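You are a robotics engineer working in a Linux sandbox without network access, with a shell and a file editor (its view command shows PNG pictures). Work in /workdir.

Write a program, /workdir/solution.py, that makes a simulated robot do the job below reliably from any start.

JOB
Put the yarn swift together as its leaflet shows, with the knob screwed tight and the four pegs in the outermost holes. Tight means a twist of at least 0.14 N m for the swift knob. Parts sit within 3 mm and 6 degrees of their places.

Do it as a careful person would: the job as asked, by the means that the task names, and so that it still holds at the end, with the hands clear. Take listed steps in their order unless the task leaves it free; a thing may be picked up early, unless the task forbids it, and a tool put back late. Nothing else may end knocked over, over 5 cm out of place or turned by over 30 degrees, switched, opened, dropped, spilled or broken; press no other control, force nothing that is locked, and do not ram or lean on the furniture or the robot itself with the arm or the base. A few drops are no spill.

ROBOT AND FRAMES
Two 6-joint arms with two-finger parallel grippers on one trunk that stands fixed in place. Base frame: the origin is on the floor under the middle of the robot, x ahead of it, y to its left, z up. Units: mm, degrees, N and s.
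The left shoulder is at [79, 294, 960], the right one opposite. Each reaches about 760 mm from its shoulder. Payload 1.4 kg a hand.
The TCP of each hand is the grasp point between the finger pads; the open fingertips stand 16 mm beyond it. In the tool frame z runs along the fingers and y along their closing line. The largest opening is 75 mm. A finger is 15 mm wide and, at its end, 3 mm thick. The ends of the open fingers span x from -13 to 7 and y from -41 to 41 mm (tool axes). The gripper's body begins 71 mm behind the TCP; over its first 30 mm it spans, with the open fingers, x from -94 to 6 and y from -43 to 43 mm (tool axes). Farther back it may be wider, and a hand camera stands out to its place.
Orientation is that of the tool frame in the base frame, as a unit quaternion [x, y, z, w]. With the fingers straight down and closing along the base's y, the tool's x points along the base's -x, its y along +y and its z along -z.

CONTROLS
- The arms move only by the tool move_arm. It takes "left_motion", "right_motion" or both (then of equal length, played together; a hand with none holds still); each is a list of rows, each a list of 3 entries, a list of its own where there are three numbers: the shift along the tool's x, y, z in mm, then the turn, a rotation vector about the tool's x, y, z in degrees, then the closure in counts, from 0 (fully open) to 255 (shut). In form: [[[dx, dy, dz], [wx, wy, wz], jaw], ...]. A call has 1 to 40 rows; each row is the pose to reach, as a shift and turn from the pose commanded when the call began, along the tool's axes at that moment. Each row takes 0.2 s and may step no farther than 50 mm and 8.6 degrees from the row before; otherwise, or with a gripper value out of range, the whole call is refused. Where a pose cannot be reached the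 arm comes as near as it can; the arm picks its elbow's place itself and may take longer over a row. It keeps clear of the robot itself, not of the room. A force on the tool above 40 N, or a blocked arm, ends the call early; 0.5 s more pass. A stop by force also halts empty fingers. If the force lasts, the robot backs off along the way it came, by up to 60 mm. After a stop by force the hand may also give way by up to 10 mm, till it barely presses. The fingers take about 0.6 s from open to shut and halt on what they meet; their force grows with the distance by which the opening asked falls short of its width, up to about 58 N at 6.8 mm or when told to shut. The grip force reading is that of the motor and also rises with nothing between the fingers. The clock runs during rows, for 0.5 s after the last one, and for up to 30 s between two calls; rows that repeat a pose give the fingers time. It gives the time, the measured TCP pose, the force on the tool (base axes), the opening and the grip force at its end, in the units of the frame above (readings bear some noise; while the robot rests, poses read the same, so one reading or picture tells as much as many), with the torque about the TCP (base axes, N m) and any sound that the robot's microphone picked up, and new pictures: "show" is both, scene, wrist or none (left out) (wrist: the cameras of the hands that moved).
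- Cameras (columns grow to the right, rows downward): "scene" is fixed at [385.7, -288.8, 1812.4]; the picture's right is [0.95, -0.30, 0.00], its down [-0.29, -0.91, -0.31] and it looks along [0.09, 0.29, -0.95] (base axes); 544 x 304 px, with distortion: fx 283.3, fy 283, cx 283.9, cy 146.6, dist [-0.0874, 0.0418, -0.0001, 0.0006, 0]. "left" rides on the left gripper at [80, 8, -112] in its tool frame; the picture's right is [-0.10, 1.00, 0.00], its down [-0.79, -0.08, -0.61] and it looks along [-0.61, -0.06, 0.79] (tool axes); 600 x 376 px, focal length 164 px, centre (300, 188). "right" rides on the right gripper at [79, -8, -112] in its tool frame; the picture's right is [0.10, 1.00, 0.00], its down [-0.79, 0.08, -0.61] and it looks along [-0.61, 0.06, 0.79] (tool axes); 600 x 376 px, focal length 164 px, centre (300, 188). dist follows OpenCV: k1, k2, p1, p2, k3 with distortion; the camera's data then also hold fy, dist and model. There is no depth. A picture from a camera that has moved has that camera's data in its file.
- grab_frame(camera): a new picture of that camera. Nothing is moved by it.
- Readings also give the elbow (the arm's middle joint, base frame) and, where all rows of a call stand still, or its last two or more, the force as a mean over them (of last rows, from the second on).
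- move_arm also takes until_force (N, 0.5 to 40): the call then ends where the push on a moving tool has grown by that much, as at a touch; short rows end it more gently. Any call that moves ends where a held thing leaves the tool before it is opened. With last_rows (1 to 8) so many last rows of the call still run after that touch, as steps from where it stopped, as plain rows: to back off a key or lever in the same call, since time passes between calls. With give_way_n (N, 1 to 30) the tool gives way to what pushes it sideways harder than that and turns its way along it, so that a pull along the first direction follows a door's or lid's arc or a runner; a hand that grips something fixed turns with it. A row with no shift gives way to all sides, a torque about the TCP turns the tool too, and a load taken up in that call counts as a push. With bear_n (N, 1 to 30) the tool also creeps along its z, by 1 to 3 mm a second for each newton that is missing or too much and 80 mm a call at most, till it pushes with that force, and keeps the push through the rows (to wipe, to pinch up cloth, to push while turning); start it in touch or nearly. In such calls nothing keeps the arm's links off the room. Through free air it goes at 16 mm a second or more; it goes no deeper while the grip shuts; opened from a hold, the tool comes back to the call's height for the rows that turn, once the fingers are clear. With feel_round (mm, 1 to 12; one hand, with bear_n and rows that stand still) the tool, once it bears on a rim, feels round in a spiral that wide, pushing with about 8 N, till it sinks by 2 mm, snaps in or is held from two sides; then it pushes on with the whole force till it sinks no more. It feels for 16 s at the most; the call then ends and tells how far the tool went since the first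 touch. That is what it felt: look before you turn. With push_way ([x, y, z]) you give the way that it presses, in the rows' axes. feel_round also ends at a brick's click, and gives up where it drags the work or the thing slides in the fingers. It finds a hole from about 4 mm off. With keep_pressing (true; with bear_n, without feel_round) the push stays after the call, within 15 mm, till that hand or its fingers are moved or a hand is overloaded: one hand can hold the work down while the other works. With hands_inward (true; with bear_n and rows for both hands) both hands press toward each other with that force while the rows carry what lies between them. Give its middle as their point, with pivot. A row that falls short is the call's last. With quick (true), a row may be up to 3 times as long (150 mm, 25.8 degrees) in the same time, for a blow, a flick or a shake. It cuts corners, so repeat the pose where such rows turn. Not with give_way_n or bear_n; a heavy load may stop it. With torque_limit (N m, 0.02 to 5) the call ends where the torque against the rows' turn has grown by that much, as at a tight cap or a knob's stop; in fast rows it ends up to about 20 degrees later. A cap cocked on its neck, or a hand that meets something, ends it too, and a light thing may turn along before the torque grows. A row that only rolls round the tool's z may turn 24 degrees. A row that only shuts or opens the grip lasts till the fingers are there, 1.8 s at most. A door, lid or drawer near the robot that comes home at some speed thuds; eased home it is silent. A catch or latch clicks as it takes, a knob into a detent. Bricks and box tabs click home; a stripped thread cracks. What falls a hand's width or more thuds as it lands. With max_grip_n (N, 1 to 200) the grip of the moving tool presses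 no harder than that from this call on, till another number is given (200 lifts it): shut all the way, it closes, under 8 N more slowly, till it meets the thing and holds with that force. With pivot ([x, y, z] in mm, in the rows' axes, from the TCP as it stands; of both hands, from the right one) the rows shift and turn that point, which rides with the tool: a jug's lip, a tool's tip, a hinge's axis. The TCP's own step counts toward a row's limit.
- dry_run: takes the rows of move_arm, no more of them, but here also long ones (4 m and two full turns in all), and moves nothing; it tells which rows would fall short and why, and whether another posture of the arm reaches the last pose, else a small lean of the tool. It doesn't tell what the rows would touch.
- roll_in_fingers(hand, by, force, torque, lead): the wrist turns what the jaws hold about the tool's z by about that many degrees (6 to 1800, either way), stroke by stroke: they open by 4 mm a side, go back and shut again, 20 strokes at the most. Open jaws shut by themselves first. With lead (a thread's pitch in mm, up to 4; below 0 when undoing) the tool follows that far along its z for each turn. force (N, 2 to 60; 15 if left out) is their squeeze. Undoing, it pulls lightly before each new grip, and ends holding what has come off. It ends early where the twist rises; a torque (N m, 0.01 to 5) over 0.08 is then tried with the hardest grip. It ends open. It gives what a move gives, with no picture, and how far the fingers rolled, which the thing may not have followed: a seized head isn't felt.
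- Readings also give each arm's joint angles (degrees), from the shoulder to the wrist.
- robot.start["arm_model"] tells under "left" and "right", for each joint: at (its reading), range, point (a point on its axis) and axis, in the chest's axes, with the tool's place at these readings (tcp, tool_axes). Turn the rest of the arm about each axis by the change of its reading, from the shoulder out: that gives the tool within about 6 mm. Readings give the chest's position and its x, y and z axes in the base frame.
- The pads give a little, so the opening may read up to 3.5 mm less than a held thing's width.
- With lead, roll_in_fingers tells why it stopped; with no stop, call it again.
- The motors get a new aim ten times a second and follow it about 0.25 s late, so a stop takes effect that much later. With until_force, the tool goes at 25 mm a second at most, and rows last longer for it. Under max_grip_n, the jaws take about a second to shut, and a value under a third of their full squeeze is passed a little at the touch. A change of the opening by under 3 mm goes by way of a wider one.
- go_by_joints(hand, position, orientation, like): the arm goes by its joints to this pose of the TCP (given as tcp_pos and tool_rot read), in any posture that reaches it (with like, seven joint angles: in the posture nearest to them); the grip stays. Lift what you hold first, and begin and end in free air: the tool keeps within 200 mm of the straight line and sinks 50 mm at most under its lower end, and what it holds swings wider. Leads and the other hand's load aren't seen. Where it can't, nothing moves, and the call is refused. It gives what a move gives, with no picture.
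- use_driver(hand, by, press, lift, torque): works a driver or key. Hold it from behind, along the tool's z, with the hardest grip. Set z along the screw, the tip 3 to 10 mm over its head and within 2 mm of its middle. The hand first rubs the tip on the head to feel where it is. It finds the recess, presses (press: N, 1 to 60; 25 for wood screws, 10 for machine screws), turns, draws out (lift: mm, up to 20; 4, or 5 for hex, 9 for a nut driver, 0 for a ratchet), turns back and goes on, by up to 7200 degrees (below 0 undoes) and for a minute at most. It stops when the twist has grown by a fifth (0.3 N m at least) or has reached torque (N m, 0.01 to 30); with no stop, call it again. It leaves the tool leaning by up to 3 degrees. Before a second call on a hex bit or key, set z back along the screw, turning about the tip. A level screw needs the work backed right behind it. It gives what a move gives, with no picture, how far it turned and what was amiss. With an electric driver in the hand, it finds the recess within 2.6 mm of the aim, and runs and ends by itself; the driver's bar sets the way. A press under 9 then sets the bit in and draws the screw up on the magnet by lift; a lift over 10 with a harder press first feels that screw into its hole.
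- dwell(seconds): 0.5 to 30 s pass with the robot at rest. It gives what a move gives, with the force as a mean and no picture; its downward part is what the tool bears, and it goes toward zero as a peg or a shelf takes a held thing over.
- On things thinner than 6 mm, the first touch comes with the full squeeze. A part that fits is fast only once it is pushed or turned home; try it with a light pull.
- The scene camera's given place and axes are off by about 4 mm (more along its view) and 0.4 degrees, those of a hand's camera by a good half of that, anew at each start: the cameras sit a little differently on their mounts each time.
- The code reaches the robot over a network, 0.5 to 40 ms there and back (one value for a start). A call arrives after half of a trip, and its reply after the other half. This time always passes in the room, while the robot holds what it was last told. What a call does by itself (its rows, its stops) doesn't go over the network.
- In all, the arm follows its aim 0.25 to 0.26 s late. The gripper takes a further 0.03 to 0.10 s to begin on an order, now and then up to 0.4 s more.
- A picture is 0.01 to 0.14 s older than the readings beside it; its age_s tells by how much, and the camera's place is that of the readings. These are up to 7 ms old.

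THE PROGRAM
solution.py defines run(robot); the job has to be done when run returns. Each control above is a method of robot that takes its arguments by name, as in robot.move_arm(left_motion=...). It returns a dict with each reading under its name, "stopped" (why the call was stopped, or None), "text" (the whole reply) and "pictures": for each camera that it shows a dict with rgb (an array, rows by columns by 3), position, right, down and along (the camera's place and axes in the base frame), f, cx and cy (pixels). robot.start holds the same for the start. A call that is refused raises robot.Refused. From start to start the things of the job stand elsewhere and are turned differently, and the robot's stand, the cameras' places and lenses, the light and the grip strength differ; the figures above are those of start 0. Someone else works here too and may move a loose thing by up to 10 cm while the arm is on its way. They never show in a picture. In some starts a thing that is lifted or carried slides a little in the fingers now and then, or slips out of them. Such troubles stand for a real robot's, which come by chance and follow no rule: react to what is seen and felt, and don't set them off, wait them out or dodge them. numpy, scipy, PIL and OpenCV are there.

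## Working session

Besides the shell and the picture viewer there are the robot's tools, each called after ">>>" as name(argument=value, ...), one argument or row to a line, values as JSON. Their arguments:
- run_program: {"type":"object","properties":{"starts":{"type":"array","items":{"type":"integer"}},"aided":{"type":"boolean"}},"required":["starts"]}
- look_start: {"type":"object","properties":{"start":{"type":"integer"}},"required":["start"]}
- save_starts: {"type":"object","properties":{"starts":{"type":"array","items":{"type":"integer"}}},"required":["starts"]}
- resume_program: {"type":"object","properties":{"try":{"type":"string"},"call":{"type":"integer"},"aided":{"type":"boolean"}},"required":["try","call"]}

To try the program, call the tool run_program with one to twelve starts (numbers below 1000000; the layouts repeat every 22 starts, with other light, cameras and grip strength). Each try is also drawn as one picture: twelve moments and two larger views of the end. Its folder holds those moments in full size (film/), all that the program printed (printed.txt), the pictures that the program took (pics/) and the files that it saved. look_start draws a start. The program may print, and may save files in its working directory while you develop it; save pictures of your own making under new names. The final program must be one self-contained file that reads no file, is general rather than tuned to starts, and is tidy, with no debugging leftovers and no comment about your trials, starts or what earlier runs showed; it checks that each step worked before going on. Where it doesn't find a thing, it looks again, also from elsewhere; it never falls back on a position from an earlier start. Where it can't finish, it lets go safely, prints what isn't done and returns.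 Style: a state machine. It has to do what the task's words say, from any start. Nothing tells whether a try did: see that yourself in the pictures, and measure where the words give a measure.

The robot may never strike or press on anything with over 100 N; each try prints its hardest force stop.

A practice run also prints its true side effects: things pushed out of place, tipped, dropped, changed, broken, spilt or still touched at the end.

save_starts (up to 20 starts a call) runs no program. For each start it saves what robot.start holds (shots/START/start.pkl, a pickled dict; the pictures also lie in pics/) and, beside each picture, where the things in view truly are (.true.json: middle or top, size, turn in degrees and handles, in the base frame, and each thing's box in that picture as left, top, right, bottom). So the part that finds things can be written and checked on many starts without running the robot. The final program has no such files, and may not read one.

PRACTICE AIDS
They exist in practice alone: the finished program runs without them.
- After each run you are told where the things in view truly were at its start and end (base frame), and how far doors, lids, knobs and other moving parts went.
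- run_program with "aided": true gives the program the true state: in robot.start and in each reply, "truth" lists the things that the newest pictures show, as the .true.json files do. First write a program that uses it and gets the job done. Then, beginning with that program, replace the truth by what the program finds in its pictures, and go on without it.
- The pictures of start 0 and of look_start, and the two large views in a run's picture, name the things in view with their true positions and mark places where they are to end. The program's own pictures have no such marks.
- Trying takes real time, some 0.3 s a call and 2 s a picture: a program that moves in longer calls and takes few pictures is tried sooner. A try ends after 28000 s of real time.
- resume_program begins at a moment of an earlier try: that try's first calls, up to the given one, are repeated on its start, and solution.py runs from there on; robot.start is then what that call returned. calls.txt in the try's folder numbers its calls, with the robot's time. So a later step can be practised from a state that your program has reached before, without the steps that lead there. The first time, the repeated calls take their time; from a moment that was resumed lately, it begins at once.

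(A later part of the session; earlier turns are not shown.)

```bash
cd /workdir; python /tmp/tq.py 056 | cut -c1-200; cat src/10_math.py src/20_shapes.py
```

```text
056_start85 r idle med 0.070 sd 0.029 last [0.2, 0.18, 0.17, 0.18, 0.23, 0.2, 0.27, 0.25, 0.36]
056_start86 r idle med 0.060 sd 0.017 last [0.06, 0.09, 0.06, 0.09, 0.02, 0.06, 0.23, 0.22, 0.35]
056_start87 l idle med 0.050 sd 0.024 last [0.06, 0.09, 0.04, 0.06, 0.06, 0.05, 0.1, 0.16, 0.38]
056_start88 l idle med 0.060 sd 0.018 last [0.08, 0.08, 0.09, 0.05, 0.06, 0.07, 0.06, 0.4, 0.31]
056_start89 r idle med 0.060 sd 0.022 last [0.05, 0.08, 0.03, 0.09, 0.13, 0.23, 0.25, 0.26, 0.33]
056_start90 r idle med 0.070 sd 0.023 last [0.06, 0.06, 0.1, 0.1, 0.1, 0.2, 0.16, 0.21, 0.35]
056_start91 r idle med 0.070 sd 0.019 last [0.05, 0.05, 0.05, 0.07, 0.06, 0.07, 0.13, 0.34, 0.31]
056_start92 r idle med 0.070 sd 0.025 last [0.05, 0.06, 0.09, 0.06, 0.08, 0.04, 0.15, 0.31, 0.38]
056_start93 r idle med 0.060 sd 0.026 last [0.03, 0.07, 0.09, 0.04, 0.07, 0.07, 0.07, 0.16, 0.28]
056_start94 r idle med 0.060 sd 0.020 last [0.06, 0.06, 0.04, 0.04, 0.06, 0.01, 0.1, 0.32, 0.36]
056_start95 l idle med 0.070 sd 0.024 last [0.07, 0.06, 0.15, 0.18, 0.22, 0.25, 0.26, 0.23, 0.29]
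056_start96 l idle med 0.060 sd 0.023 last [0.08, 0.04, 0.12, 0.18, 0.19, 0.26, 0.26, 0.26, 0.39]
"""Puts a yarn swift together as its leaflet shows.

The leaflet's order: the foot across the base, then spacer, lower arm, upper arm and washer onto the
bolt, the knob screwed tight, and a peg into each outermost hole. `Job` is the state machine:

    begin -> choose -> fetch (<-> bring_in_reach) -> insert -> verify -> choose
             choose -> screw_down | inspect -> choose
             choose -> withdraw, when nothing is left to do
    a trouble in any state -> recover, and after too many -> give_up -> withdraw

The joints are soft and their readings lie, so all places are measured with the hand cameras:
each picture is matched against the edges of the known parts, which corrects both the places of
the parts and an error model of the arm. Units are mm and degrees; poses are 4 x 4 matrices in a
world frame that is tied to the parts board.
"""
import collections
import contextlib
import copy
import itertools

import cv2
import numpy as np
from scipy.spatial.transform import Rotation

X, Y, Z = np.eye(3)
inv, norm = np.linalg.inv, np.linalg.norm


class Trouble(Exception):
    """A step did not work out."""


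class Stopped(Trouble):
    """The robot ended a move early."""


# ---------------------------------------------------------------------------------------- poses

def unit(v):
    return v / (norm(v, axis=-1, keepdims=True) + 1e-12)


def rot(v):
    """Rotation matrices of rotation vectors."""
    v = np.asarray(v, float)
    return Rotation.from_rotvec(v.reshape(-1, 3), degrees=True).as_matrix().reshape(v.shape + (3,))


def spin(axis, angle):
    return rot(np.multiply.outer(angle, axis))


def pose(R=np.eye(3), p=(0, 0, 0)):
    T = np.zeros(np.broadcast_shapes(np.shape(R)[:-2], np.shape(p)[:-1]) + (4, 4))
    T[..., :3, :3], T[..., :3, 3], T[..., 3, 3] = R, p, 1
    return T


def shift(p):
    return pose(p=p)


def twist(x):
    """The pose of a shift and a rotation vector."""
    x = np.asarray(x, float)
    return pose(rot(x[..., 3:]), x[..., :3])


def untwist(T):
    return np.concatenate([T[..., :3, 3], Rotation.from_matrix(T[..., :3, :3]).as_rotvec(degrees=True)], -1)


def about(point, R):
    """The motion that turns by R round a point."""
    return shift(point) @ pose(R) @ shift(-np.asarray(point))


def apply(T, points):
    moved = np.atleast_2d(points) @ T[..., :3, :3].swapaxes(-1, -2) + T[..., None, :3, 3]
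    return moved[..., 0, :] if np.ndim(points) == 1 else moved


def frame(axes, origin):
    return pose(Rotation.from_matrix(np.transpose(axes)).as_matrix(), origin)


def between(A, B, shares):
    """Poses on the straight way from A to B."""
    return A @ twist(np.multiply.outer(shares, untwist(inv(A) @ B)))


def above(T, height):
    return shift(np.multiply.outer(height, Z)) @ T


def eased(length, speed):
    """Shares of a way, one a row, that begin and end slowly."""
    n = int(length / speed * 1.5) + 2
    return .5 - .5 * np.cos(np.pi * np.arange(1, n + 1) / n)


def bearing(v):
    return np.degrees(np.arctan2(v[..., 1], v[..., 0]))


def wrap(angle, period=360):
    return (angle + period / 2) % period - period / 2


def lean(T):
    return np.degrees(np.arccos(np.clip(T[2, 2], -1, 1)))


def upright(T):
    """The pose T without its lean."""
    return pose(spin(Z, bearing(T[:3, 0])), T[:3, 3])


def aim(heading, pitch, roll=0.):
    """Tool axes with the fingers down, then leant toward the heading by pitch, and sideways by roll."""
    return spin(Z, heading) @ spin(-Y, pitch) @ np.diag([-1., 1., -1.]) @ spin(X, roll)


def grid(*axes):
    return np.array(list(itertools.product(*axes)), float)


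def root(cov):
    values, vectors = np.linalg.eigh(cov)
    return vectors * np.sqrt(np.maximum(values, 0))


# ---------------------------------------------------------------------------------------- parts

TABLE_TOP, BOARD_TOP = 740., 749.
BOARD_HALF = np.array([400.1, 149.8])
BOLT_TIP = 82.
PIN = 16.
NOTCH = dict(foot=10., upper=9.)
OUTER_HOLE = 200.
WEIGHTS = dict(foot=1.15, spacer=.25, lower=1.8, upper=1.8)
GIVE_IN_FINGERS = dict(peg=.35)

UNKNOWN, BLUE, BIRCH, BEECH, WALNUT, NYLON, BLACK, STEEL, HOLE = range(9)
COLOURS = np.array([[128, 128, 128], [105, 128, 142], [190, 168, 122], [180, 142, 90], [125, 85, 62],
                    [215, 212, 200], [50, 50, 52], [128, 128, 128], [60, 40, 22]], float)


class Shape:
    """Boxes and upright cylinders, with the edges that a camera sees of them."""

    def __init__(self, length, width, height):
        self.length, self.width, self.height = length, width, height
        self.boxes, self.rounds, self.holes, self.edges = [], [], [], []

    @staticmethod
    def segment(a, b, step=4.):
        a, b = np.array(a, float), np.array(b, float)
        n = max(3, round(norm(b - a) / step))
        return a + np.outer(np.arange(n) + .5, b - a) / n, np.tile((b - a) / n, (n, 1))

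    def ring(self, x, z, radius, n):
        out = spin(Z, np.arange(n) * 360 / n)
        self.edges.append((out[:, :, 0] * radius + (x, 0, z), out[:, :, 1] * 2 * np.pi * radius / n))

    def prism(self, outline, half):
        for (x0, z0), (x1, z1) in zip(outline, outline[1:] + outline[:1]):
            self.edges += [self.segment((x0, y, z0), (x1, y, z1)) for y in (-half, half)]
            self.edges.append(self.segment((x0, -half, z0), (x0, half, z0)))

    def hole(self, x, z, radius):
        self.holes.append((x, z, radius))
        self.ring(x, z, radius, 14)

    def round(self, radius, low, high, material, rims=()):
        self.rounds.append((radius, low, high, material))
        for z in rims:
            self.ring(0, z, radius, 28)

    def outline(self, eye):
        """Points and tangents of all edges, with the flanks of the cylinders as seen from the eye."""
        edges = list(self.edges)
        for radius, low, high, _ in self.rounds:
            half = np.degrees(np.arccos(radius / max(norm(eye[:2]), radius)))
            for foot in spin(Z, bearing(eye) + np.array([-half, half]))[:, :, 0] * radius:
                edges.append(self.segment(foot + Z * low, foot + Z * high, 3.))
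        return np.vstack([p for p, _ in edges]), np.vstack([t for _, t in edges])

    def cast(self, eye, rays):
        """For each ray: how far it goes, the material that it meets and whether that faces up."""
        depth, material, top = np.full(len(rays), np.inf), np.zeros(len(rays), int), np.zeros(len(rays), bool)
        with np.errstate(all='ignore'):
            spans = []
            for low, high, stuff in self.boxes:
                a, b = (low - eye) / rays, (high - eye) / rays
                near = np.minimum(a, b)
                spans.append((near.max(1), np.maximum(a, b).min(1), near[:, 2], stuff))
            square, middle = (rays[:, :2] ** 2).sum(1), -rays[:, :2] @ eye[:2]
            for radius, low, high, stuff in self.rounds:
                half = np.sqrt(middle ** 2 - square * (eye[:2] @ eye[:2] - radius ** 2))
                a, b = (low - eye[2]) / rays[:, 2], (high - eye[2]) / rays[:, 2]
                cap = np.minimum(a, b)
                spans.append((np.maximum((middle - half) / square, cap),
                              np.minimum((middle + half) / square, np.maximum(a, b)), cap, stuff))
            for enter, leave, cap, stuff in spans:
                hit = (enter < leave) & (enter > 0) & (enter < depth)
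                depth[hit], material[hit], top[hit] = enter[hit], stuff, (enter == cap)[hit]
            level = eye[2] + rays[:, 2] * depth
            for x, z, radius in self.holes:
                through = eye + rays * ((z - eye[2]) / rays[:, 2:])
                material[top & (abs(level - z) < 1.5) & (np.hypot(through[:, 0] - x, through[:, 1]) < radius)] = HOLE
        return depth, material, top

    def distance(self, points):
        """How far points are from the shape; below zero inside it."""
        gaps = [abs(points - np.add(low, high) / 2) - np.subtract(high, low) / 2 for low, high, _ in self.boxes]
        gaps += [np.stack([norm(points[..., :2], axis=-1) - radius,
                           abs(points[..., 2] - (low + high) / 2) - (high - low) / 2], -1)
                 for radius, low, high, _ in self.rounds]
        return np.min([norm(np.maximum(g, 0), axis=-1) + np.minimum(g.max(-1), 0) for g in gaps], 0)

    def hull(self):
        """Points that stand for the shape when it is carried past other things."""
        half = self.width / 2
        if self.boxes:
            return grid(np.linspace(-.5, .5, self.length // 14) * self.length, (-half, half), (0, self.height))
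        around = spin(Z, np.arange(0, 360, 60))[:, :, 0] * half
        return np.vstack([around + Z * z for z in np.linspace(0, self.height, 2 + self.height // 25)])


def notched_bar(length, width, height, notch, notch_up, material, holes):
    """One half of a lapped cross."""
    shape = Shape(length, width, height)
    end, side, gap, low, high, middle = length / 2 - .1, width / 2 - .1, notch / 2 + .1, .85, height - .3, height / 2
    whole, cut = (low, high) if notch_up else (high, low)
    shape.prism([(-end, whole), (end, whole), (end, cut), (gap, cut), (gap, middle), (-gap, middle), (-gap, cut),
                 (-end, cut)], side)
    shape.boxes += [((-end, -side, low), (-gap, side, high), material),
                    ((gap, -side, low), (end, side, high), material),
                    ((-gap - 1, -side, min(whole, middle)), (gap + 1, side, max(whole, middle)), material)]
    for x, radius in holes:
        shape.hole(x, middle if notch_up and x == 0 else high, radius)
    return shape


def disc(radius, height, under, over, bore, material):
    """A short cylinder whose rounded rims show `under` and `over` mm inside its lower and upper face."""
    shape = Shape(2 * radius, 2 * radius, height)
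    shape.round(radius, under, height - over, material, (under, height - over))
    if bore:
        shape.hole(0, height, bore)
    return shape


def make_shapes():
    holes = [(0, 4.1)] + [(x * side, 3.85) for x in (120, 160, OUTER_HOLE) for side in (-1, 1)]
    base = notched_bar(220, 36, 20, 36.7, True, WALNUT, [])
    base.round(3.3, 10, BOLT_TIP, STEEL)
    peg = Shape(13.7, 13.7, 126)
    peg.round(3.8, 0, PIN, WALNUT)
    peg.ring(0, .3, 3.6, 28)
    peg.round(7, PIN, 54, WALNUT, (PIN,))
    for radius, low, high in ((6.65, 54, 71), (6.2, 71, 86), (5.85, 86, 109), (8.4, 113, 121)):
        peg.round(radius, low, high, WALNUT)
    rack = Shape(200, 32, 20)
    rack.prism([(-100.2, 0), (100.2, 0), (100.2, 20.1), (-100.2, 20.1)], 16.1)
    rack.boxes.append(((-100.2, -16.1, 0), (100.2, 16.1, 20.1), BIRCH))
    board = Shape(800, 300, 0)
    corners = np.c_[BOARD_HALF * [(-1, -1), (1, -1), (1, 1), (-1, 1)], np.zeros(4)]
    board.edges += [Shape.segment(a, b, 6.) for a, b in zip(corners, np.roll(corners, 1, 0))]
    board.boxes += [(corners[0] - Z * .2, corners[2], BLUE), (corners[0] - Z * 9, corners[2] - Z * .2, BIRCH),
                    (corners[0] - (16, 16, 12), corners[2] + (16, 16, -9), BIRCH)]
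    return dict(board=board, rack=rack, base=base, peg=peg,
                foot=notched_bar(220, 36, 20, 36.7, False, WALNUT, [(0, 4.4)]),
                lower=notched_bar(440, 30, 18, 30.6, True, BEECH, holes),
                upper=notched_bar(440, 30, 18, 30.6, False, BEECH, holes),
                spacer=disc(18., 22, 1.46, .35, 4.1, NYLON),
                washer=disc(13.85, 12, 1., .3, 4.25, WALNUT),
                knob=disc(15.2, 20, 1., 2.2, 0, BLACK))


SHAPES = make_shapes()


class Node:
    """A pose relative to a parent, with its uncertainty and the correction of a fit under way."""

    def __init__(self, T, parent=None, sigma=0., kind=None):
        self.T, self.parent, self.kind = T, parent, kind
        self.cov = np.diag(np.square(sigma) * np.ones(6))
        self.fix = np.zeros(6)

    @property
    def shape(self):
        return SHAPES[self.kind]

    def world(self):
        local = self.T @ twist(self.fix) if self.fix.any() else self.T
        return local if self.parent is None else self.parent.world() @ local

    def lineage(self):
        return [self] + (self.parent.lineage() if self.parent else [])

    def doubt(self, sigma, axes=None):
        """Add uncertainty, given in the node's own axes or in those of a world pose."""
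        T = np.eye(4) if axes is None else inv(self.world()) @ axes
        R = T[:3, :3]
        spread = np.block([[R, np.radians(np.cross(T[:3, 3], R.T).T)], [np.zeros((3, 3)), R]]) * sigma
        self.cov = self.cov + spread @ spread.T

    def put(self, T, parent, sigma):
        """Place the node at the world pose T, to ride on the parent from now on."""
        self.T, self.parent = T if parent is None else inv(parent.world()) @ T, parent
        self.cov = np.diag(np.square(sigma) * np.ones(6))
```

```bash
cd /workdir && cat src/40_hand.py
```

```text
# ----------------------------------------------------------------------------------------- arms

class Kinematics:
    """The arm as its readings describe it."""

    JOINTS = [0, 1, 3, 4, 5, 6]

    def __init__(self, start, side):
        model, chest = start['arm_model'][side], frame(start['chest axes'], start['chest position'])
        self.at, self.limits, points, axes = (np.array(model[key], float)[self.JOINTS]
                                              for key in ('at', 'range', 'point', 'axis'))
        self.points, self.axes = apply(chest, points), unit(axes @ chest[:3, :3].T)
        self.tool = chest @ frame(model['tool_axes'], model['tcp'])
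        self.outward = np.cross(self.axes[1], Z)
        self.wrist = self.points[4] + self.axes[4] * ((self.points[5] - self.points[4]) @ self.axes[4])
        upper, fore = self.flat(np.diff(self.points[1:4], axis=0))
        self.length, self.straight = abs(upper) + abs(fore), self.at[2] + np.angle(fore / upper, True)

    def flat(self, v):
        """Vectors in the plane of the arm, as complex numbers."""
        return v @ self.outward + 1j * v[..., 2]

    def links(self, q):
        R = rot(self.axes * (q - self.at)[..., None])
        turns = pose(R, self.points - (R @ self.points[..., None])[..., 0])
        return np.stack(list(itertools.accumulate(np.moveaxis(turns, -3, 0), np.matmul)), -3)

    def forward(self, q):
        return self.links(q)[..., -1, :, :] @ self.tool

    def screws(self, q):
        """The joints' axes and the motion of the TCP for a radian of each."""
        links = self.links(q)
        axes = (links[..., :3, :3] @ self.axes[..., None])[..., 0]
        points = (links[..., :3, :3] @ self.points[..., None])[..., 0] + links[..., :3, 3]
        return axes, np.cross(axes, (links[..., -1:, :, :] @ self.tool)[..., :3, 3] - points)

    def inverse(self, T):
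        """Joint angles with the elbow up, and the mm of reach left."""
        def angle(a, b, axis):
            return np.degrees(np.arctan2(np.cross(a, b) @ axis, b @ a))

        p, flat = self.points, self.flat
        wrist = apply(T @ inv(self.tool), self.wrist) - p[0]
        turn = wrap(bearing(wrist) - bearing(self.outward))
        back = spin(-Z, turn)
        wrist, R = (back @ wrist[..., None])[..., 0] + p[0], back @ T[..., :3, :3]
        pitch = np.angle(flat(R[..., 2]) / flat(self.tool[:3, 2]))
        target = flat(wrist - p[1]) - flat(self.wrist - p[3]) * np.exp(1j * pitch)
        upper, fore = flat(p[2] - p[1]), flat(p[3] - p[2])
        a, b, c = abs(upper), abs(fore), abs(target)
        rise = np.angle(target) + np.arccos(np.clip((a * a + c * c - b * b) / (2 * a * c), -1, 1))
        shoulder = np.angle(upper) - rise
        elbow = np.angle(fore) - np.angle(target - a * np.exp(1j * rise)) - shoulder
        R = spin(self.axes[1], np.degrees(pitch)) @ R
        sway = angle(self.tool[:3, 2], R[..., 2], self.axes[4])
        roll = angle(self.tool[:3, 0], (spin(-self.axes[4], sway) @ R)[..., 0], self.axes[5])
        q = self.at + np.stack([turn * self.axes[0, 2], *np.degrees([shoulder, elbow, -pitch - shoulder - elbow]),
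                                sway, roll], -1)
        q[..., 5] = wrap(q[..., 5])
        return q, a + b - c


class Calibration:
    """A Kalman filter for the difference between where the tool is read and where it is.

    Each joint has an offset, a scale error, play and a sag under load. The joints' errors also hold
    a shift of the tool that about cancels what the offsets do to its place. The arm's foot and the
    tool are each a little off, and a last term takes up what holds only near the present posture.
    """

    JOINTS, SHIFT, FOOT, TOOL, LOCAL = slice(27), slice(24, 27), slice(27, 33), slice(33, 39), slice(39, 45)
    SIGMA = np.r_[np.c_[(.5, 1.2, 1.2, 3.5, 3, 3), [.4] * 6, (.2, .1, .1, .1, .1, .1), [.4] * 6].ravel(),
                  4, 4, 4, 6, 6, 4, .6, 1.2, .7, 1, 1, 1, .3, .3, .3, .8, .8, .8, .15, .15, .15]
    MIDDLE = np.array([0, 30, 75, 70, 90, 0])

    def __init__(self, kinematics):
        self.kinematics = kinematics
        spread = np.diag(self.SIGMA)
        spread[self.SHIFT, :24:4] = -np.radians(kinematics.screws(self.MIDDLE)[1].T) * self.SIGMA[:24:4]
        self.prior = spread @ spread.T
        self.x, self.cov = np.zeros(len(self.SIGMA)), self.prior

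    def terms(self, q, lag):
        """The error of each joint for a unit of each unknown."""
        axes, motions = self.kinematics.screws(q)
        own = np.stack(np.broadcast_arrays(1., (q - self.MIDDLE) / 57, np.tanh(lag / .2), -motions[..., 2] / 300), -1)
        shifts = np.degrees(inv(np.concatenate([motions, axes], -1))[..., :3, :].swapaxes(-1, -2))
        return np.concatenate([(np.eye(6)[:, :, None] * own[..., None, :, :]).reshape(q.shape + (24,)), shifts], -1)

    def offsets(self, q, lag):
        return self.terms(q, lag) @ self.x[self.JOINTS]

    def ends(self):
        origin = shift(self.kinematics.points[0])
        return origin @ twist(self.x[self.FOOT]) @ inv(origin), twist(self.x[self.TOOL] + self.x[self.LOCAL])

    def forward(self, true_q):
        foot, tool = self.ends()
        return foot @ self.kinematics.forward(true_q) @ tool

    def reading(self, true_q, lag=0., rounds=4):
        """What the joints read at these true angles, and the mm of reach that the shift uses up there."""
        straight = self.kinematics.straight
        q = np.maximum(true_q - self.x[:24:4], (-360, -360, 45, -360, 20, -360))
        for _ in range(rounds):
            terms = self.terms(q, lag)
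            shifted = terms[..., self.SHIFT] @ self.x[self.SHIFT]
            plain, bend = true_q - terms[..., :24] @ self.x[:24], q[..., 2] - straight
            strength, wanted = shifted[..., 2] * bend, plain[..., 2] - straight
            bend = np.maximum((wanted + np.sqrt(np.maximum(wanted ** 2 - 4 * strength, 0))) / 2, 5)
            extra = strength / bend - shifted[..., 2]
            q = plain - shifted - np.multiply.outer(extra, (0, -.5, 1, -.5, 0, 0))
        return q, np.maximum(strength, 0) * np.radians(1) ** 2 * self.kinematics.length / 2

    def inverse(self, T):
        """True joint angles for world poses, and the room left: mm of reach or degrees to a limit."""
        foot, tool = self.ends()
        q, reach = self.kinematics.inverse(inv(foot) @ T @ inv(tool))
        read, used = self.reading(q, rounds=2)
        low, high = self.kinematics.limits.T
        to_limit = np.minimum(np.minimum(q, read) - low, high - np.maximum(q, read)).min(-1)
        return q, np.minimum(reach - used, 2 * to_limit)

    def possible(self, true_q):
        """The nearest true joint angles that lie within the joints' ranges."""
        read = self.reading(true_q, rounds=2)[0]
        return true_q + np.clip(read, *(self.kinematics.limits + (1.5, -1.5)).T) - read

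    def rates(self, q, lag):
        """The tool's motion, in its own axes, for each unknown."""
        true_q = q + self.offsets(q, lag)
        T = self.kinematics.forward(true_q)
        axes, motions = self.kinematics.screws(true_q)
        axes, motions = np.vstack([axes, np.zeros((3, 3)), np.eye(3)]), np.radians(motions)
        motions = np.vstack([motions, np.eye(3), np.radians(np.cross(np.eye(3), T[:3, 3] - self.kinematics.points[0]))])
        screws = np.c_[motions @ T[:3, :3], axes @ T[:3, :3]].T
        return np.c_[screws[:, :6] @ self.terms(q, lag), screws[:, 6:], np.eye(6), np.eye(6)]

    def moved(self, degrees):
        """Forget what held only near the posture that the arm has left."""
        fade = np.ones(len(self.x))
        fade[self.LOCAL] = np.exp(-degrees / 25 - .02)
        self.x *= fade
        self.cov = self.cov * np.outer(fade, fade) + np.diag((1 - fade ** 2 + 2e-5) * self.SIGMA ** 2)

    def learn(self, q, lag, T, cov):
        """Take over a tool pose T, known to within cov, that a fit has made of this filter's own guess."""
        for _ in range(3):
            rates = self.rates(q, lag)
            guess = rates @ self.cov @ rates.T
            gain = self.cov @ rates.T @ inv(guess)
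            self.x += gain @ untwist(inv(self.forward(q + self.offsets(q, lag))) @ T)
        self.cov = self.cov - gain @ (guess - cov) @ gain.T


OPEN = 74.9
MOUNTS = dict(left=(79.56, 7.84, -111.79, -28.44, -31.37, 91.79), right=(79.49, -7.8, -111.35, -30.58, -27.72, 81.09))
FINGER_OUTLINE = np.array([[11., 20.57, -61.85], [7.42, 23.96, -54.83], [6.63, 7.24, -12.75], [6.93, 1.6, 16.42],
                           [-1.26, -.07, 15.44], [-14.67, -.02, 3.84], [-50.98, 2.07, -39.08]])
FINGER_SECTIONS = [(16, -2, 3), (8, -11, 3.5), (0, -18, 5), (-13, -29, 7.5), (-27, -41, 13), (-40, -52, 18),
                   (-55, -75, 24)]
FINGER = np.vstack([grid(np.linspace(far, 7, 3), (0, thick), (z,)) for z, far, thick in FINGER_SECTIONS])


def on_both_fingers(points, width):
    return [(points + Y * width / 2) * (1, side, 1) for side in (-1, 1)]


def gripper_balls(width):
    """Centres and radii of balls that stand for the fingers, the body, the wrist and the camera."""
    body = grid(np.linspace(-88, 2, 6), np.linspace(-1, 1, 7) * (37 + width / 4), (-68, -92))
    rest = [(-44, 0, -120, 34), (-44, 0, -166, 38), (82, 0, -114, 24), (50, 0, -122, 10), (25, 0, -128, 10)]
    fingers = np.vstack(on_both_fingers(FINGER, width))
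    return np.vstack([np.c_[fingers, np.zeros(len(fingers))], np.c_[body, np.full(len(body), 8)], rest])


class FingerView(View):
    """A picture in which the outline of the open fingers is looked for, in the tool's frame."""

    def edges(self, things, of=None):
        parts = [(points, tangents * side) for side, outline in zip((-1, 1), on_both_fingers(FINGER_OUTLINE, OPEN))
                 for points, tangents in map(Shape.segment, outline, outline[1:])]
        points, tangents = (np.vstack(column) for column in zip(*parts))
        uv, normal, _ = self.facing(points, tangents)
        return dict(point=points, uv=uv, normal=normal, owner=np.zeros(len(uv), int), weight=np.ones(len(uv)),
                    expect=np.tile(X * .6, (len(uv), 1)))


class Hand:
    """One arm with its gripper and camera, moved in the world frame."""

    FRICTION = np.array([[-.2, -1., -.45, -.35, -.38, -.33], [.25, .62, .35, .33, .48, .33]])
    STIFFNESS = np.array([1400, 1400, 1400, 350, 250, 250])

    def __init__(self, robot, side):
        self.robot, self.side = robot, side
        self.kinematics = Kinematics(robot.start, side)
        self.calibration = Calibration(self.kinematics)
        self.node = Node(np.eye(4))
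        self.mount = Node(twist(MOUNTS[side]), None, (2.2, 2.2, 2.2, .25, .25, .25))
        self.finger_views = [FingerView(robot.start['pictures'][side], self.mount)]
        self.command = self.q = self.joints_of(robot.start)
        self.jaw, self.adrift, self.strain, self.bias = 0, False, np.zeros(6), np.zeros(6)
        self.load = self.hold = self.origin = None
        self.read(robot.start)

    @property
    def T(self):
        return self.node.T

    @property
    def lag(self):
        return self.command - self.q

    @property
    def true_q(self):
        return self.q + self.calibration.offsets(self.q, self.lag)

    def joints_of(self, reply):
        R = Rotation.from_quat(reply[self.side + '_tool_rot']).as_matrix()
        return self.kinematics.inverse(pose(R, reply[self.side + '_tcp_pos']))[0]

    def read(self, reply):
        last, self.q = self.q, self.joints_of(reply)
        self.width, self.torque = reply[self.side + '_width'], reply[self.side + '_torque']
        self.predict(norm(self.q - last))

    def predict(self, degrees_moved):
        self.calibration.moved(degrees_moved)
        self.node.T = self.calibration.forward(self.true_q)
        rates = self.calibration.rates(self.q, self.lag)
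        self.node.cov = rates @ self.calibration.cov @ rates.T

    def unsettle(self):
        """Trust the calibration less."""
        self.calibration.cov = self.calibration.cov + .05 * self.calibration.prior
        self.predict(0.)

    def limbs(self):
        """Sets of points whose hulls hold the arm's links."""
        links, cube = self.kinematics.links(self.true_q), grid(*[(-1, 1)] * 3)
        joints = [apply(link, point) for link, point in zip(links, self.kinematics.points[:5])]
        balls = gripper_balls(OPEN)
        gripper = apply(self.T, (balls[:, None, :3] + (balls[:, None, 3:] + 8) * cube).reshape(-1, 3))
        return [np.vstack([a + 48 * cube, b + 48 * cube]) for a, b in zip(joints, joints[1:])] + [gripper]

    def measure_mount(self, picture):
        """Find where the camera sits, from the open fingers in its pictures."""
        self.finger_views.append(FingerView(picture, self.mount))
        fingers = [Node(np.eye(4))]
        align(self.finger_views[-1:], fingers, self.mount)
        fit = Fit(self.finger_views, fingers, (3, 2))
        if fit.match(*fingers) > .4:
            fit.keep()
            self.finger_views = None

    def view(self):
        """A new picture from the hand's camera, with the gripper left out."""
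        picture = self.robot.grab_frame(camera=self.side)['pictures'][self.side]
        self.predict(0.)
        if self.finger_views and self.width > OPEN - 1:
            self.measure_mount(picture)
        view = View(picture, Node(self.mount.T, self.node))
        for part in (FINGER[:24], FINGER[18:]):
            for finger in on_both_fingers(part, self.width):
                view.hide(apply(self.T, finger))
        slides = max(52, self.width / 2 + 25)
        for block in (((-60, 11), (-slides, slides), (-58, -66)), ((-60, 0), (-47, 47), (-66, -105)),
                      ((-60, -12), (-33, 33), (-95, -170))):
            view.hide(apply(self.T, grid(*block)))
        return view

    def learn(self):
        self.calibration.learn(self.q, self.lag, self.node.T, self.node.cov)

    def send(self, commands, jaws, **options):
        """Play joint commands, one a row; raises Stopped if the robot stops on the way."""
        commands = np.clip(commands, *(self.kinematics.limits + (.5, -.5)).T)
        rows, last_jaw, way = [], self.jaw, np.vstack([self.command, commands])
        tools, errors = self.kinematics.forward(way), self.calibration.offsets(way, 0.)
        for last, command, jaw, step, change in zip(way, commands, jaws, untwist(inv(tools[:-1]) @ tools[1:]),
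                                                    np.diff(errors, axis=0)):
            n = int(max(norm(step[:3]) / 44, norm(step[3:]) / 7.8, abs(change).max() / .9)) + 1
            rows += [(last + (command - last) * k / n, jaw if k == n else last_jaw) for k in range(1, n + 1)]
            last_jaw = jaw
        for first in range(0, len(rows), 40):
            part, jaws = zip(*rows[first:first + 40])
            steps = untwist(inv(self.kinematics.forward(self.command)) @ self.kinematics.forward(np.array(part)))
            motion = [[step[:3].tolist(), step[3:].tolist(), int(jaw)] for step, jaw in zip(steps, jaws)]
            reply = self.robot.move_arm(**{self.side + '_motion': motion}, **options)
            self.command, self.jaw = part[-1], jaws[-1]
            stop = reply['stopped'] or 'out of reach' in reply['text'] and 'a row fell short'
            if stop:
                self.command, self.adrift = self.joints_of(reply), True
            self.read(reply)
            if stop:
                raise Stopped(f'the {self.side} arm stopped: {stop}')

    def lead(self, path):
        """Commands for a path of true joint angles, each ahead by what friction will hold the joint back."""
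        weight, middle = (WEIGHTS.get(self.load.kind, 0), apply(self.load.T, Z * 9)) if self.load else (0, np.zeros(3))
        axes, motions = self.kinematics.screws(path)
        levers = self.kinematics.forward(path)[:, None, :3, :3] @ middle
        sags = weight * (motions + np.cross(axes, levers))[..., 2] / self.STIFFNESS + self.bias
        held_back, lags = np.clip(self.lag - self.strain - sags[0], *self.FRICTION * 1.8), []
        for step, sag in zip(np.diff(np.vstack([self.true_q, path]), axis=0), sags):
            change = np.where(step > 0, self.FRICTION[1], self.FRICTION[0]) - held_back
            held_back = held_back + change * np.minimum(abs(step) / np.where(change * step > 0, .3, 1.), 1)
            lags.append(sag + held_back)
        return self.calibration.reading(path, np.array(lags))[0] + lags

    def follow(self, path, jaw=None, push=(0, 0, 0), at=None, trim=0., **options):
        """Go along a path of true joint angles, with the soft joints strained so as to push with a force (N).

        Of what the tool then falls short, the share `trim` (one for each world axis) is made up for from now on.
        """
        axes, motions = self.kinematics.screws(path)
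        moment = np.zeros(3) if at is None else np.cross(at - self.T[:3, 3], push)
        strain = (motions @ push + axes @ moment) / self.STIFFNESS
        self.bias = self.bias * np.exp(-abs(path[-1] - self.true_q).max() / 100)
        commands, jaws = self.lead(path) + strain, np.broadcast_to(self.jaw if jaw is None else jaw, len(path))
        self.strain = strain[-1]
        self.send([*commands, commands[-1]], [*jaws, jaws[-1]], **options)
        rates = np.c_[np.radians(motions[-1]), axes[-1]]
        self.bias = np.clip(self.bias + ((path[-1] - self.true_q) @ rates * trim) @ inv(rates), -.6, .6)

    def trace(self, tools, wait=0, **options):
        """Go through poses, one a row, after some rows in which only the fingers move."""
        path = self.calibration.inverse(tools)[0]
        self.follow(np.vstack([np.tile(self.true_q, (wait, 1)), path]), **options)

    def line(self, goal, speed=12., **options):
        """Go straight to a pose, by at most `speed` mm a row."""
        step = untwist(inv(self.T) @ goal)
        shares = eased(max(norm(step[:3]) / speed, norm(step[3:]) / 4), 1)
        path, room = self.calibration.inverse(between(self.T, goal, shares))
        if room[-1] < 1 or room.min() < min(room[0], 1) - 1:
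            raise Trouble(f'the {self.side} arm cannot reach that far')
        self.follow(path, **options)

    def grip(self, width, force=200., rows=4):
        """Move only the fingers."""
        self.send([self.command] * rows, [jaw_for(width)] * rows, max_grip_n=force)

    def anchor(self):
        """After a stop the commanded pose is unknown: name it anew. Only in free air."""
        T = self.kinematics.forward(self.q)
        reply = self.robot.go_by_joints(hand=self.side, position=T[:3, 3].tolist(),
                                        orientation=Rotation.from_matrix(T[:3, :3]).as_quat().tolist())
        self.command, self.adrift = self.q, False
        self.read(reply)


def jaw_for(width):
    """The closure in counts for an opening."""
    return round(float(np.interp(width, (0, 16, 31.2, 46, OPEN), (255, 200, 150, 100, 0))))
```

```bash
cd /workdir && cat src/50_bench.py src/60_find.py
```

```text
# ------------------------------------------------------------------------- the bench and its map

ON_PLANE = np.array([1., 1., 0., 0., 0., .4])
FREE = np.array([1., 1., 1., 1., 1., 1.])
Z_TURN = np.array([0., 0., 0., 0., 0., 1.])
IN_AIR, SLIDING = .3, np.array([.5, .5, 0, 0, 0, 0])
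FINGER_ROOM = 16.
STAND_FRONT, STAND_TOP = 155., 895.
LINE_OF_SIGHT = np.outer(np.linspace(.15, .9, 12), (80, 0, -112))


def grasps(kind):
    """Tool poses in a part's frame that pinch it, and how awkward each is."""
    shape, headings = SHAPES[kind], np.arange(0, 360, 15)
    if shape.boxes:
        offsets = np.array([20, 34, 46, 62, 80])[:4 if shape.length < 300 else None]
        rolls, lifts = ((-8, 0, 8), (0, 5)) if shape.length < 300 else (np.arange(-21, 22, 3), (0,))
        choices = grid(np.r_[-offsets, offsets], (0, 180), range(-10, 41, 10), rolls, lifts)
    elif kind == 'peg':
        choices = grid((0,), headings, range(10, 66, 5), (0,), (0,))
    else:
        choices = grid((0,), headings, range(-24, 49, 6), (0,), (0, 4))
    offset, heading, pitch, roll, lift = choices.T
    R = spin(X, roll) @ aim(heading, pitch)
    place = np.outer(offset, X) - R @ (.5, 0, 2 if kind == 'peg' else 9)
    if kind == 'peg':
        place[:, 2] += 88
    else:
        tips = np.vstack(on_both_fingers(FINGER[:6], shape.width + FINGER_ROOM))
        place[:, 2] = 2. + lift - (R @ tips.T)[:, 2].min(1)
    cost = (offset / 45) ** 2 + (roll / 6) ** 2 + lift / 2 + ((pitch - (35 if kind == 'peg' else 22)) / 18) ** 2
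    return pose(R, place), cost


class Plan:
    """Which hand takes a part, how, and to which of the seats."""

    def __init__(self, hand, part, grasp, seat, cost):
        self.hand, self.part, self.grasp, self.seat, self.cost = hand, part, grasp, seat, cost


class Bench:
    """Both hands and what is known of the things before them."""

    def __init__(self, robot):
        self.robot = robot
        self.hands = [Hand(robot, side) for side in ('left', 'right')]
        self.things, self.view = {}, None

    def riders(self, part):
        """The part and all that rides on it."""
        return [thing for thing in self.things.values() if part in thing.lineage()]

    def match(self, hand, view, *sought):
        """Fit the hand and the things to a picture; `sought` ones may be far off."""
        things = list(self.things.values())
        if np.trace(hand.node.cov[3:, 3:]) > .6:
            align([view], things, hand.node)
        for thing in sought:
            align([view], things, thing)
        return Fit([view], things)

    def age(self, hand):
        """Allow for the little that things may have moved since the last look."""
        for thing in self.things.values():
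            if thing is hand.load:
                thing.T, thing.cov, give = hand.hold, np.zeros((6, 6)), GIVE_IN_FINGERS.get(thing.kind, 1)
                thing.doubt((.25, .25, 1.5 * give, 0, 0, 0), shift(hand.T[:3, 3]))
                thing.doubt((0, 0, 0, .7, 2 * give, .5), hand.T)
            elif thing.kind == 'lower' and thing.parent:
                thing.doubt((.1, .1, 0, .1, .1, 1))
            elif thing.kind == 'upper' and thing.parent:
                thing.doubt(Z_TURN * .5)
            elif thing.kind != 'board' and thing.parent is None:
                thing.doubt(ON_PLANE * (.7 if thing.kind == 'base' and hand.load else .15))

    def look(self, hand, part=None, doubt=None):
        """Take a picture and correct everything by it. What doesn't match is sought farther off."""
        view, sought = hand.view(), []
        self.age(hand)
        fit = self.match(hand, view)
        suspects = [(thing, Z_TURN * 12 if thing.parent else (3, 3, 0, 0, 0, 10)) for thing in fit.things
                    if thing.kind == 'base' or thing.kind == 'lower' and thing.parent is self.things.get('base')]
        for suspect, sigma in suspects + [(part, doubt)] * bool(part):
            riders = self.riders(suspect)
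            if fit.match(*riders) < .72 and (suspect is part or fit.shown(*riders) > 20):
                known = suspect.cov
                suspect.doubt(sigma, hand.T if suspect is hand.load else None)
                wider = self.match(hand, view, *sought, suspect)
                if wider.match(*riders) > fit.match(*riders) + .1:
                    fit, sought = wider, sought + [suspect]
                else:
                    suspect.cov = known
        resting = [thing for thing in fit.things if thing is not hand.load]
        around = [thing for thing in resting if thing is not part or thing.parent]

        def quality(f):
            matches = [f.match(*things) for things in (around, resting) if f.shown(*things) > 12]
            return max(matches, default=f.match(*f.things))

        if quality(fit) < .65:
            hand.unsettle()
            fit = max(fit, self.match(hand, view, *sought), key=quality)
        if quality(fit) < .5:
            return None
        if hand.load in sought:
            hand.hold = fit.corrected(hand.load)
        fit.keep()
        hand.learn()
        view.node.parent, self.view = copy.copy(hand.node), view
        return fit

    def gaps(self, points, spare=()):
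        """How far points are from the table, the robot's stand and, less a margin, from the things."""
        x, z = points[..., 0], points[..., 2]
        gaps = np.minimum(z - TABLE_TOP, np.maximum(x - STAND_FRONT, z - STAND_TOP))
        for thing in self.things.values():
            if thing not in spare and not any(hand.load is thing for hand in self.hands):
                margin = 0 if thing.kind == 'board' else 2.5
                gaps = np.minimum(gaps, thing.shape.distance(apply(inv(thing.world()), points)) - margin)
        return gaps

    def clearance(self, tools, width, spare=(), load=None):
        """How far the gripper, with a load in it, stays from everything else at these poses."""
        balls = gripper_balls(width)
        if load:
            hull = apply(load.T, load.shape.hull())
            balls = np.vstack([balls, np.c_[hull, np.zeros(len(hull))]])
        return (self.gaps(apply(tools, balls[:, :3]), spare) - balls[:, 3]).min(-1)

    def best_plan(self, part, seats, lift, extra, variety):
        """The easiest way to take a part to one of the seats, coming from `lift` mm above it.

        The seats have extra costs. With some variety, a grasp that has failed isn't chosen over and over.
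        """
        def strain(hand, tools, height):
            room = np.minimum(hand.calibration.inverse(tools)[1], hand.calibration.inverse(above(tools, height))[1] + 1)
            return np.where(room > 4, 14 / np.maximum(room, 4), np.inf)

        holds, awkward = grasps(part.kind)
        awkward = awkward + variety * np.random.default_rng(variety).random(len(holds))
        opening, best = part.shape.width + FINGER_ROOM, None
        lifted = apply(above(part.world(), np.array([20, 35])), part.shape.hull())
        if part.parent is None and self.gaps(lifted, [part]).min() < -2:
            return None
        for hand in self.hands:
            picks = part.world() @ holds
            cost = awkward + strain(hand, picks, 22)
            usable = np.flatnonzero(cost < np.inf)
            usable = usable[np.argsort(cost[usable])][:400]
            if len(usable):
                cost[usable] += 4 * (self.gaps(apply(picks[usable], LINE_OF_SIGHT), [part]).min(1) < 3)
                usable = usable[self.clearance(picks[usable], opening, [part]) > 1]
                usable = usable[np.argsort(cost[usable])][:120]
            if len(usable) == 0:
                continue
            total = cost[usable, None] + extra + 2 * strain(hand, seats @ holds[usable, None], lift) ** 2
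            for flat in np.argsort(total, None)[:300]:
                i, k = np.unravel_index(flat, total.shape)
                if total[i, k] >= (best.cost if best else np.inf):
                    break
                if self.clearance(above(seats[k] @ holds[usable[i]], 3), part.shape.width + 12, [part]) > 1:
                    best = Plan(hand, part, holds[usable[i]], k, total[i, k])
        return best

    @staticmethod
    def within_reach(hand, tools):
        """The poses, drawn toward the arm's foot as far as it takes to reach them."""
        for _ in range(5):
            inward = unit((hand.kinematics.points[0] - tools[..., :3, 3]) * (1, 1, 0))
            tools = shift(inward * np.clip(4 - hand.calibration.inverse(tools)[1], 0, 40)[..., None]) @ tools
        return tools

    def climb(self, hand, start, height):
        """True joint angles on the way up from a pose."""
        tools = self.within_reach(hand, above(start, height * np.r_[0, eased(height, 25)]))
        return hand.calibration.possible(hand.calibration.inverse(tools)[0])

    def rise(self, hand, height):
        hand.follow(self.climb(hand, hand.T, height)[1:])

    def travel(self, hand, goal, width=None):
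        """Go to a pose through free air, over the things in the way."""
        if hand.adrift:
            hand.anchor()
        top, best = max(hand.T[2, 3], goal[2, 3]), None
        for level in (0, top, top + 25, top + 50, top + 80, top + 120, top + 160):
            up, down = (self.climb(hand, T, max(level - T[2, 3], 0)) for T in (hand.T, goal))
            ends = hand.calibration.forward(np.array([up[-1], down[-1]]))
            length = max(norm(ends[1, :3, 3] - ends[0, :3, 3]), 5 * abs(down[-1] - up[-1]).max())
            probes = up[-1] + np.outer(np.linspace(0, 1, int(length / 12) + 2), down[-1] - up[-1])
            gap = self.clearance(hand.calibration.forward(probes), max(hand.width, width or 0), load=hand.load).min()
            if best is None or gap > best[0]:
                across = up[-1] + np.outer(eased(length, 36), down[-1] - up[-1])
                best = gap, np.vstack([up[1:] if level > hand.T[2, 3] else up[:0], across,
                                       down[-2::-1] if level > goal[2, 3] else down[:0]])
            if gap > 15:
                break
        if best[0] < 3:
            raise Trouble(f'there is no free way for the {hand.side} hand')
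        hand.follow(best[1], None if width is None else jaw_for(width), trim=IN_AIR)


# -------------------------------------------------------------------------------------- finding

BARS, DISCS = ('lower', 'upper', 'rack', 'base', 'foot'), ('spacer', 'knob', 'washer')
PEGS = ('peg1', 'peg2', 'peg3', 'peg4')
CELL = 4.
PLAN_X, PLAN_Y = np.arange(240, 841, CELL), np.arange(-720, 621, CELL)
PLAN = grid(PLAN_X, PLAN_Y)
LIGHT_WOOD, DARK_WOOD = (.25, .6, .03), (-.33, .73, -.04)
TINT_BESIDE_BOARD = dict(lower=LIGHT_WOOD, upper=LIGHT_WOOD, rack=LIGHT_WOOD, base=DARK_WOOD, foot=DARK_WOOD,
                         washer=DARK_WOOD, peg=DARK_WOOD, spacer=(.48, .33, 0), knob=(-.8, .21, -.03))


def on_plan(height):
    return np.c_[PLAN, np.full(len(PLAN), height)]


def blobs(likeness, weight, length, width, yaws, rim=14):
    """The best places for a bar or disc in a plan of the bench: score, x, y and yaw."""
    weight, likeness = (a.reshape(len(PLAN_X), -1).astype(np.float32) for a in (weight, likeness))
    reach = int((np.hypot(length, width) / 2 + rim) / CELL) + 2
    offsets = grid(*[np.arange(-reach, reach + 1) * CELL] * 2)
    scores = []
    for yaw in yaws:
        local = offsets @ spin(Z, yaw)[:2, :2]
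        out = (abs(local) - (length / 2, width / 2)).max(1) if length > width else norm(local, axis=1) - width / 2
        means = []
        for zone, least in ((out < -2, .55), ((out > 3) & (out < 3 + rim), .3)):
            kernel = (zone / zone.sum()).reshape(2 * reach + 1, -1).astype(np.float32)
            seen, found = (cv2.filter2D(image, -1, kernel, borderType=cv2.BORDER_CONSTANT)
                           for image in (weight, weight * likeness))
            means.append(found / np.maximum(seen, least))
        scores.append(means[0] - means[1])
    score, yaw = np.max(scores, 0).ravel(), np.array(yaws)[np.argmax(scores, 0).ravel()]
    peaks = []
    while len(peaks) < 4 and score.max() > .15:
        i = score.argmax()
        peaks.append((score[i], *PLAN[i], yaw[i]))
        local = (PLAN - PLAN[i]) @ spin(Z, yaw[i])[:2, :2]
        score[(abs(local) < (length * .7, width)).all(1)] = 0
    return peaks


class Finder(Bench):
    """Finds the things in the pictures, without knowing where they are."""

    def __init__(self, robot):
        super().__init__(robot)
        picture = robot.start['pictures']['scene']
        self.given_camera = frame([picture[axis] for axis in ('right', 'down', 'along')], picture['position'])
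        self.scene_camera, self.astray = Node(self.given_camera), {}

    def scene(self):
        """A new picture from the fixed camera, with the robot's arms left out."""
        view = View(self.robot.grab_frame(camera='scene')['pictures']['scene'], self.scene_camera)
        for hand in self.hands:
            for points in hand.limbs():
                view.hide(points)
        return view

    def find_board(self, views):
        """Place the board, and the fixed camera by it; gives the share of its edges that were seen."""
        self.scene_camera.put(self.given_camera, None, 0)
        blue, weight = np.zeros((2, len(PLAN)))
        for view in views:
            uv = view.project(on_plan(BOARD_TOP))[0]
            bright, red, green = tints(view.soft)[view.pixels(uv)].T
            blue += view.shows(uv) & (bright > 4.1) & (red < -.02) & (abs(green) < .11)
            weight += view.shows(uv)
        peaks = blobs(blue / np.maximum(weight, 1), weight > 0, *2 * BOARD_HALF, np.arange(-110, -69, 2), 30)
        if not peaks or peaks[0][0] < .35:
            return 0
        _, x, y, yaw = peaks[0]
        board = self.things['board'] = Node(pose(spin(Z, yaw), (x, y, BOARD_TOP)), None, (12, 6, 0, 0, 0, 1.5), 'board')
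        self.scene_camera.doubt((1, 1, 8, .1, .1, 0))
        for node in (board, self.scene_camera):
            align(views, [board], node)
        fit = Fit(views, [board])
        fit.keep()
        board.cov, self.scene_camera.cov = np.zeros((6, 6)), np.diag([4, 4, 9, .04, .04, .04])
        return fit.match(board)

    def candidates(self, kind, views, others):
        """Places where something of the part's colour and size lies."""
        shape, board = SHAPES[kind], self.things['board']
        points = on_plan(BOARD_TOP + min(shape.height, 20) / 2)
        over_board = (abs(apply(inv(board.T), points)[:, :2]) < BOARD_HALF).all(1)
        likeness, weight = np.zeros((2, len(points)))
        for view in views:
            uv, seen = view.project(points)
            free = view.shows(uv, [apply(thing.world(), thing.shape.hull()) for thing in others if thing is not board])
            tint = tints(view.soft)[view.pixels(uv)]
            if (free & over_board).sum() > 500:
                unlike = (tint - np.median(tint[free & over_board], 0) - TINT_BESIDE_BOARD[kind]) / (.24, .2, .1)
                sharpness = free * view.f * (view.node.world()[2, 3] - BOARD_TOP) / (seen ** 2).sum(1)
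                likeness += sharpness * np.exp(-(unlike ** 2).sum(1) / 2)
                weight += sharpness
        usable = (weight > .05) & (over_board | (TINT_BESIDE_BOARD[kind] is not LIGHT_WOOD))
        return blobs(likeness / (weight + 1e-6), usable, shape.length, shape.width,
                     np.arange(-90, 90, 3) if shape.boxes else [0])

    def rests(self, kind, x, y, yaw):
        """Ways in which a part may lie near a place, on the board, on the table or leaning on the board's edge."""
        shape, board, flat = SHAPES[kind], self.things['board'].T, spin(Z, yaw)
        local = apply(inv(board), np.array([x, y, 0]))[:2]
        edge = np.argmax(abs(local) - BOARD_HALF)
        outward, beyond = board[:3, edge] * np.sign(local[edge]), abs(local[edge]) - BOARD_HALF[edge]
        reach = abs(outward @ flat[:, :2]) @ (shape.length, shape.width) / 2 if shape.boxes else shape.width / 2
        half, step = shape.height / 2, BOARD_TOP - TABLE_TOP - 1
        tilts = np.geomspace(np.radians(47), np.arcsin(step / 2 / reach), 30)
        overhangs = step / np.tan(tilts) - reach * np.cos(tilts) + half * np.sin(tilts)
        ways, along = {}, 8 if shape.boxes else 3
        for change in (0, -4, 4):
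            centre = np.array([x, y, 0]) + outward * change
            if beyond + change < 1:
                ways.setdefault('board', (pose(flat, centre + Z * BOARD_TOP), (along, 3, 0, 0, 0, 1.5)))
            elif beyond + change > reach:
                ways.setdefault('table', (pose(flat, centre + Z * (TABLE_TOP + 1)), (along, 3, 1, 0, 0, 1.5)))
            else:
                tilt = np.interp(beyond + change, overhangs, tilts)
                R = spin(np.cross(Z, outward), np.degrees(tilt)) @ flat
                centre[2] = TABLE_TOP + 1 + reach * np.sin(tilt) + half * np.cos(tilt)
                tipping = (5, 1.5) if shape.boxes else (8, 8)
                ways[change] = pose(R, centre - R[:, 2] * half), (along, 2.5, 1.5, *tipping, 1.5)
        return [Node(T, None, sigma, kind) for T, sigma in ways.values()]

    def settle(self, part, views, others):
        """Fit a guessed part to the pictures; gives the share of its edges that they bear out."""
        align(views, others + [part], part)
        fit = Fit(views, others + [part], (3, 2), part)
        fit.keep()
        return fit.match(part) * min(fit.shown(part) / 3, 1)

    def find(self, name, views, least=1.05):
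        """Look for a part all over the bench; tells whether it was found."""
        kind, part = name.rstrip('1234'), self.things.get(name) or self.astray.get(name)
        others = [thing for thing in self.things.values() if part not in thing.lineage()]
        best, most = None, least
        for score, x, y, yaw in self.candidates(kind, views, others):
            far = part is not None and norm(part.world()[:2, 3] - (x, y)) > 150
            for guess in self.rests(kind, x, y, yaw) if score + .9 > most else ():
                merit = score + self.settle(guess, views, others) - .15 * far
                if merit > most:
                    best, most = guess, merit
        if best is None:
            return False
        if part is None:
            part = best
        elif best.shape.boxes and best.T[:3, 0] @ part.world()[:3, 0] < 0:
            best.T = best.T @ pose(spin(Z, 180))
        part.T, part.cov, part.parent = best.T, best.cov * 4, None
        self.things[name] = self.astray.pop(name, part)
        if kind == 'rack':
            for peg, x in zip(PEGS, (75, 25, -25, -75)):
                self.things.setdefault(peg, Node(shift((x, 0, 4)), part, (.3, .3, 0, .7, .7, 0), 'peg'))
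        return True

    def tell_apart(self, views, *names):
        """Swap two bars of one size if their notches suit the pictures better that way."""
        def evidence():
            fit = Fit(views, list(self.things.values()), (2,), a, b)
            return fit.shown(a, b) * (fit.match(a, b) - .6)

        a, b = (self.things[name] for name in names)
        before = evidence()
        a.T, a.cov, b.T, b.cov = b.T, b.cov, a.T, a.cov
        if evidence() < before:
            a.T, a.cov, b.T, b.cov = b.T, b.cov, a.T, a.cov

    def find_feet(self, views):
        """Measure anew how the feet lie, as they may have turned under the arms."""
        base, lower, things = self.things['base'], self.things['lower'], list(self.things.values())
        known, place = lower.cov, lower.T[:3, 3]
        lower.put(lower.world(), None, 0)
        base.doubt(Z_TURN * 18)
        align(views, things, base)
        Fit(views, things, (3, 2), base).keep()
        lower.T, lower.parent, lower.cov = pose(upright(inv(base.T) @ lower.T)[:3, :3], place), base, known

    def park(self, hand):
        """Draw a hand back; the left one no farther out than the board goes, as the room may end there."""
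        end = self.things['board'].T[1, 3] + BOARD_HALF[0] if self.things else 0
        heading, x, y = (0, 285, np.clip(end, 280, 440)) if hand.side == 'left' else (-25, 250, -490)
        rest = pose(aim(heading, 8), (x, y, 970))
        if norm(hand.T[:3, 3] - rest[:3, 3]) > 40:
            self.travel(hand, rest)

    def survey(self):
        """Find all things and calibrate both arms by them."""
        self.things, views = {}, [self.scene()]
        self.find_board(views)
        for hand in self.hands:
            self.park(hand)
        views.append(self.scene())
        if self.find_board(views) < .4:
            raise Trouble('the parts board is not to be seen')
        for name in BARS[:2]:
            if self.find(name, views, .75):
                self.things[name].doubt(ON_PLANE * 4)
        for hand in self.hands:
            seen = list(itertools.islice(self.overlook(hand), 2))
            if len(seen) < 2:
                raise Trouble(f'the {hand.side} camera does not make out the board')
            views += seen
        self.things = dict(board=self.things['board'])
        for name in BARS + DISCS:
            if not self.find(name, views):
                self.search(name)
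        self.tell_apart(views, 'lower', 'upper')
        self.tell_apart(views, 'base', 'foot')
        Fit(views, list(self.things.values()), (3, 2)).keep()

    def make_room(self, hand):
        """Draw the other hand back."""
        for other in self.hands:
            if other is not hand:
                self.park(other)

    def overlook(self, hand):
        """Yields pictures from high above the hand's half of the board."""
        side, (x, y) = 1 if hand.side == 'left' else -1, self.things['board'].T[:2, 3]
        self.make_room(hand)
        for heading, pitch, ahead, aside, height in ((20, 0, -110, 290, 970), (55, 20, -90, 190, 945),
                                                     (0, 10, -160, 200, 990), (35, -10, -40, 260, 950)):
            tool = pose(aim(-side * heading, pitch), (x + ahead, y * .7 + side * aside, height))
            tools = self.within_reach(hand, above(tool, np.array([0, 20, 40])))
            self.travel(hand, tools[np.argmax(np.minimum(self.clearance(tools, OPEN), 45))], OPEN)
            if self.look(hand):
                yield self.view

    def search(self, name):
        """Look for a part in new pictures, from more and more places, the nearest first."""
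        if name in self.things and not any(thing.parent is self.things[name] for thing in self.things.values()):
            self.astray[name] = self.things.pop(name)
        last = self.things.get(name) or self.astray.get(name)
        views = []
        for hand in self.hands if last and last.world()[1, 3] > 0 else self.hands[::-1]:
            for view in self.overlook(hand):
                views.append(view)
                if len(views) > 1 and self.find(name, views + [self.scene()]):
                    return
        raise Trouble(f'the {name} is not to be found')
```

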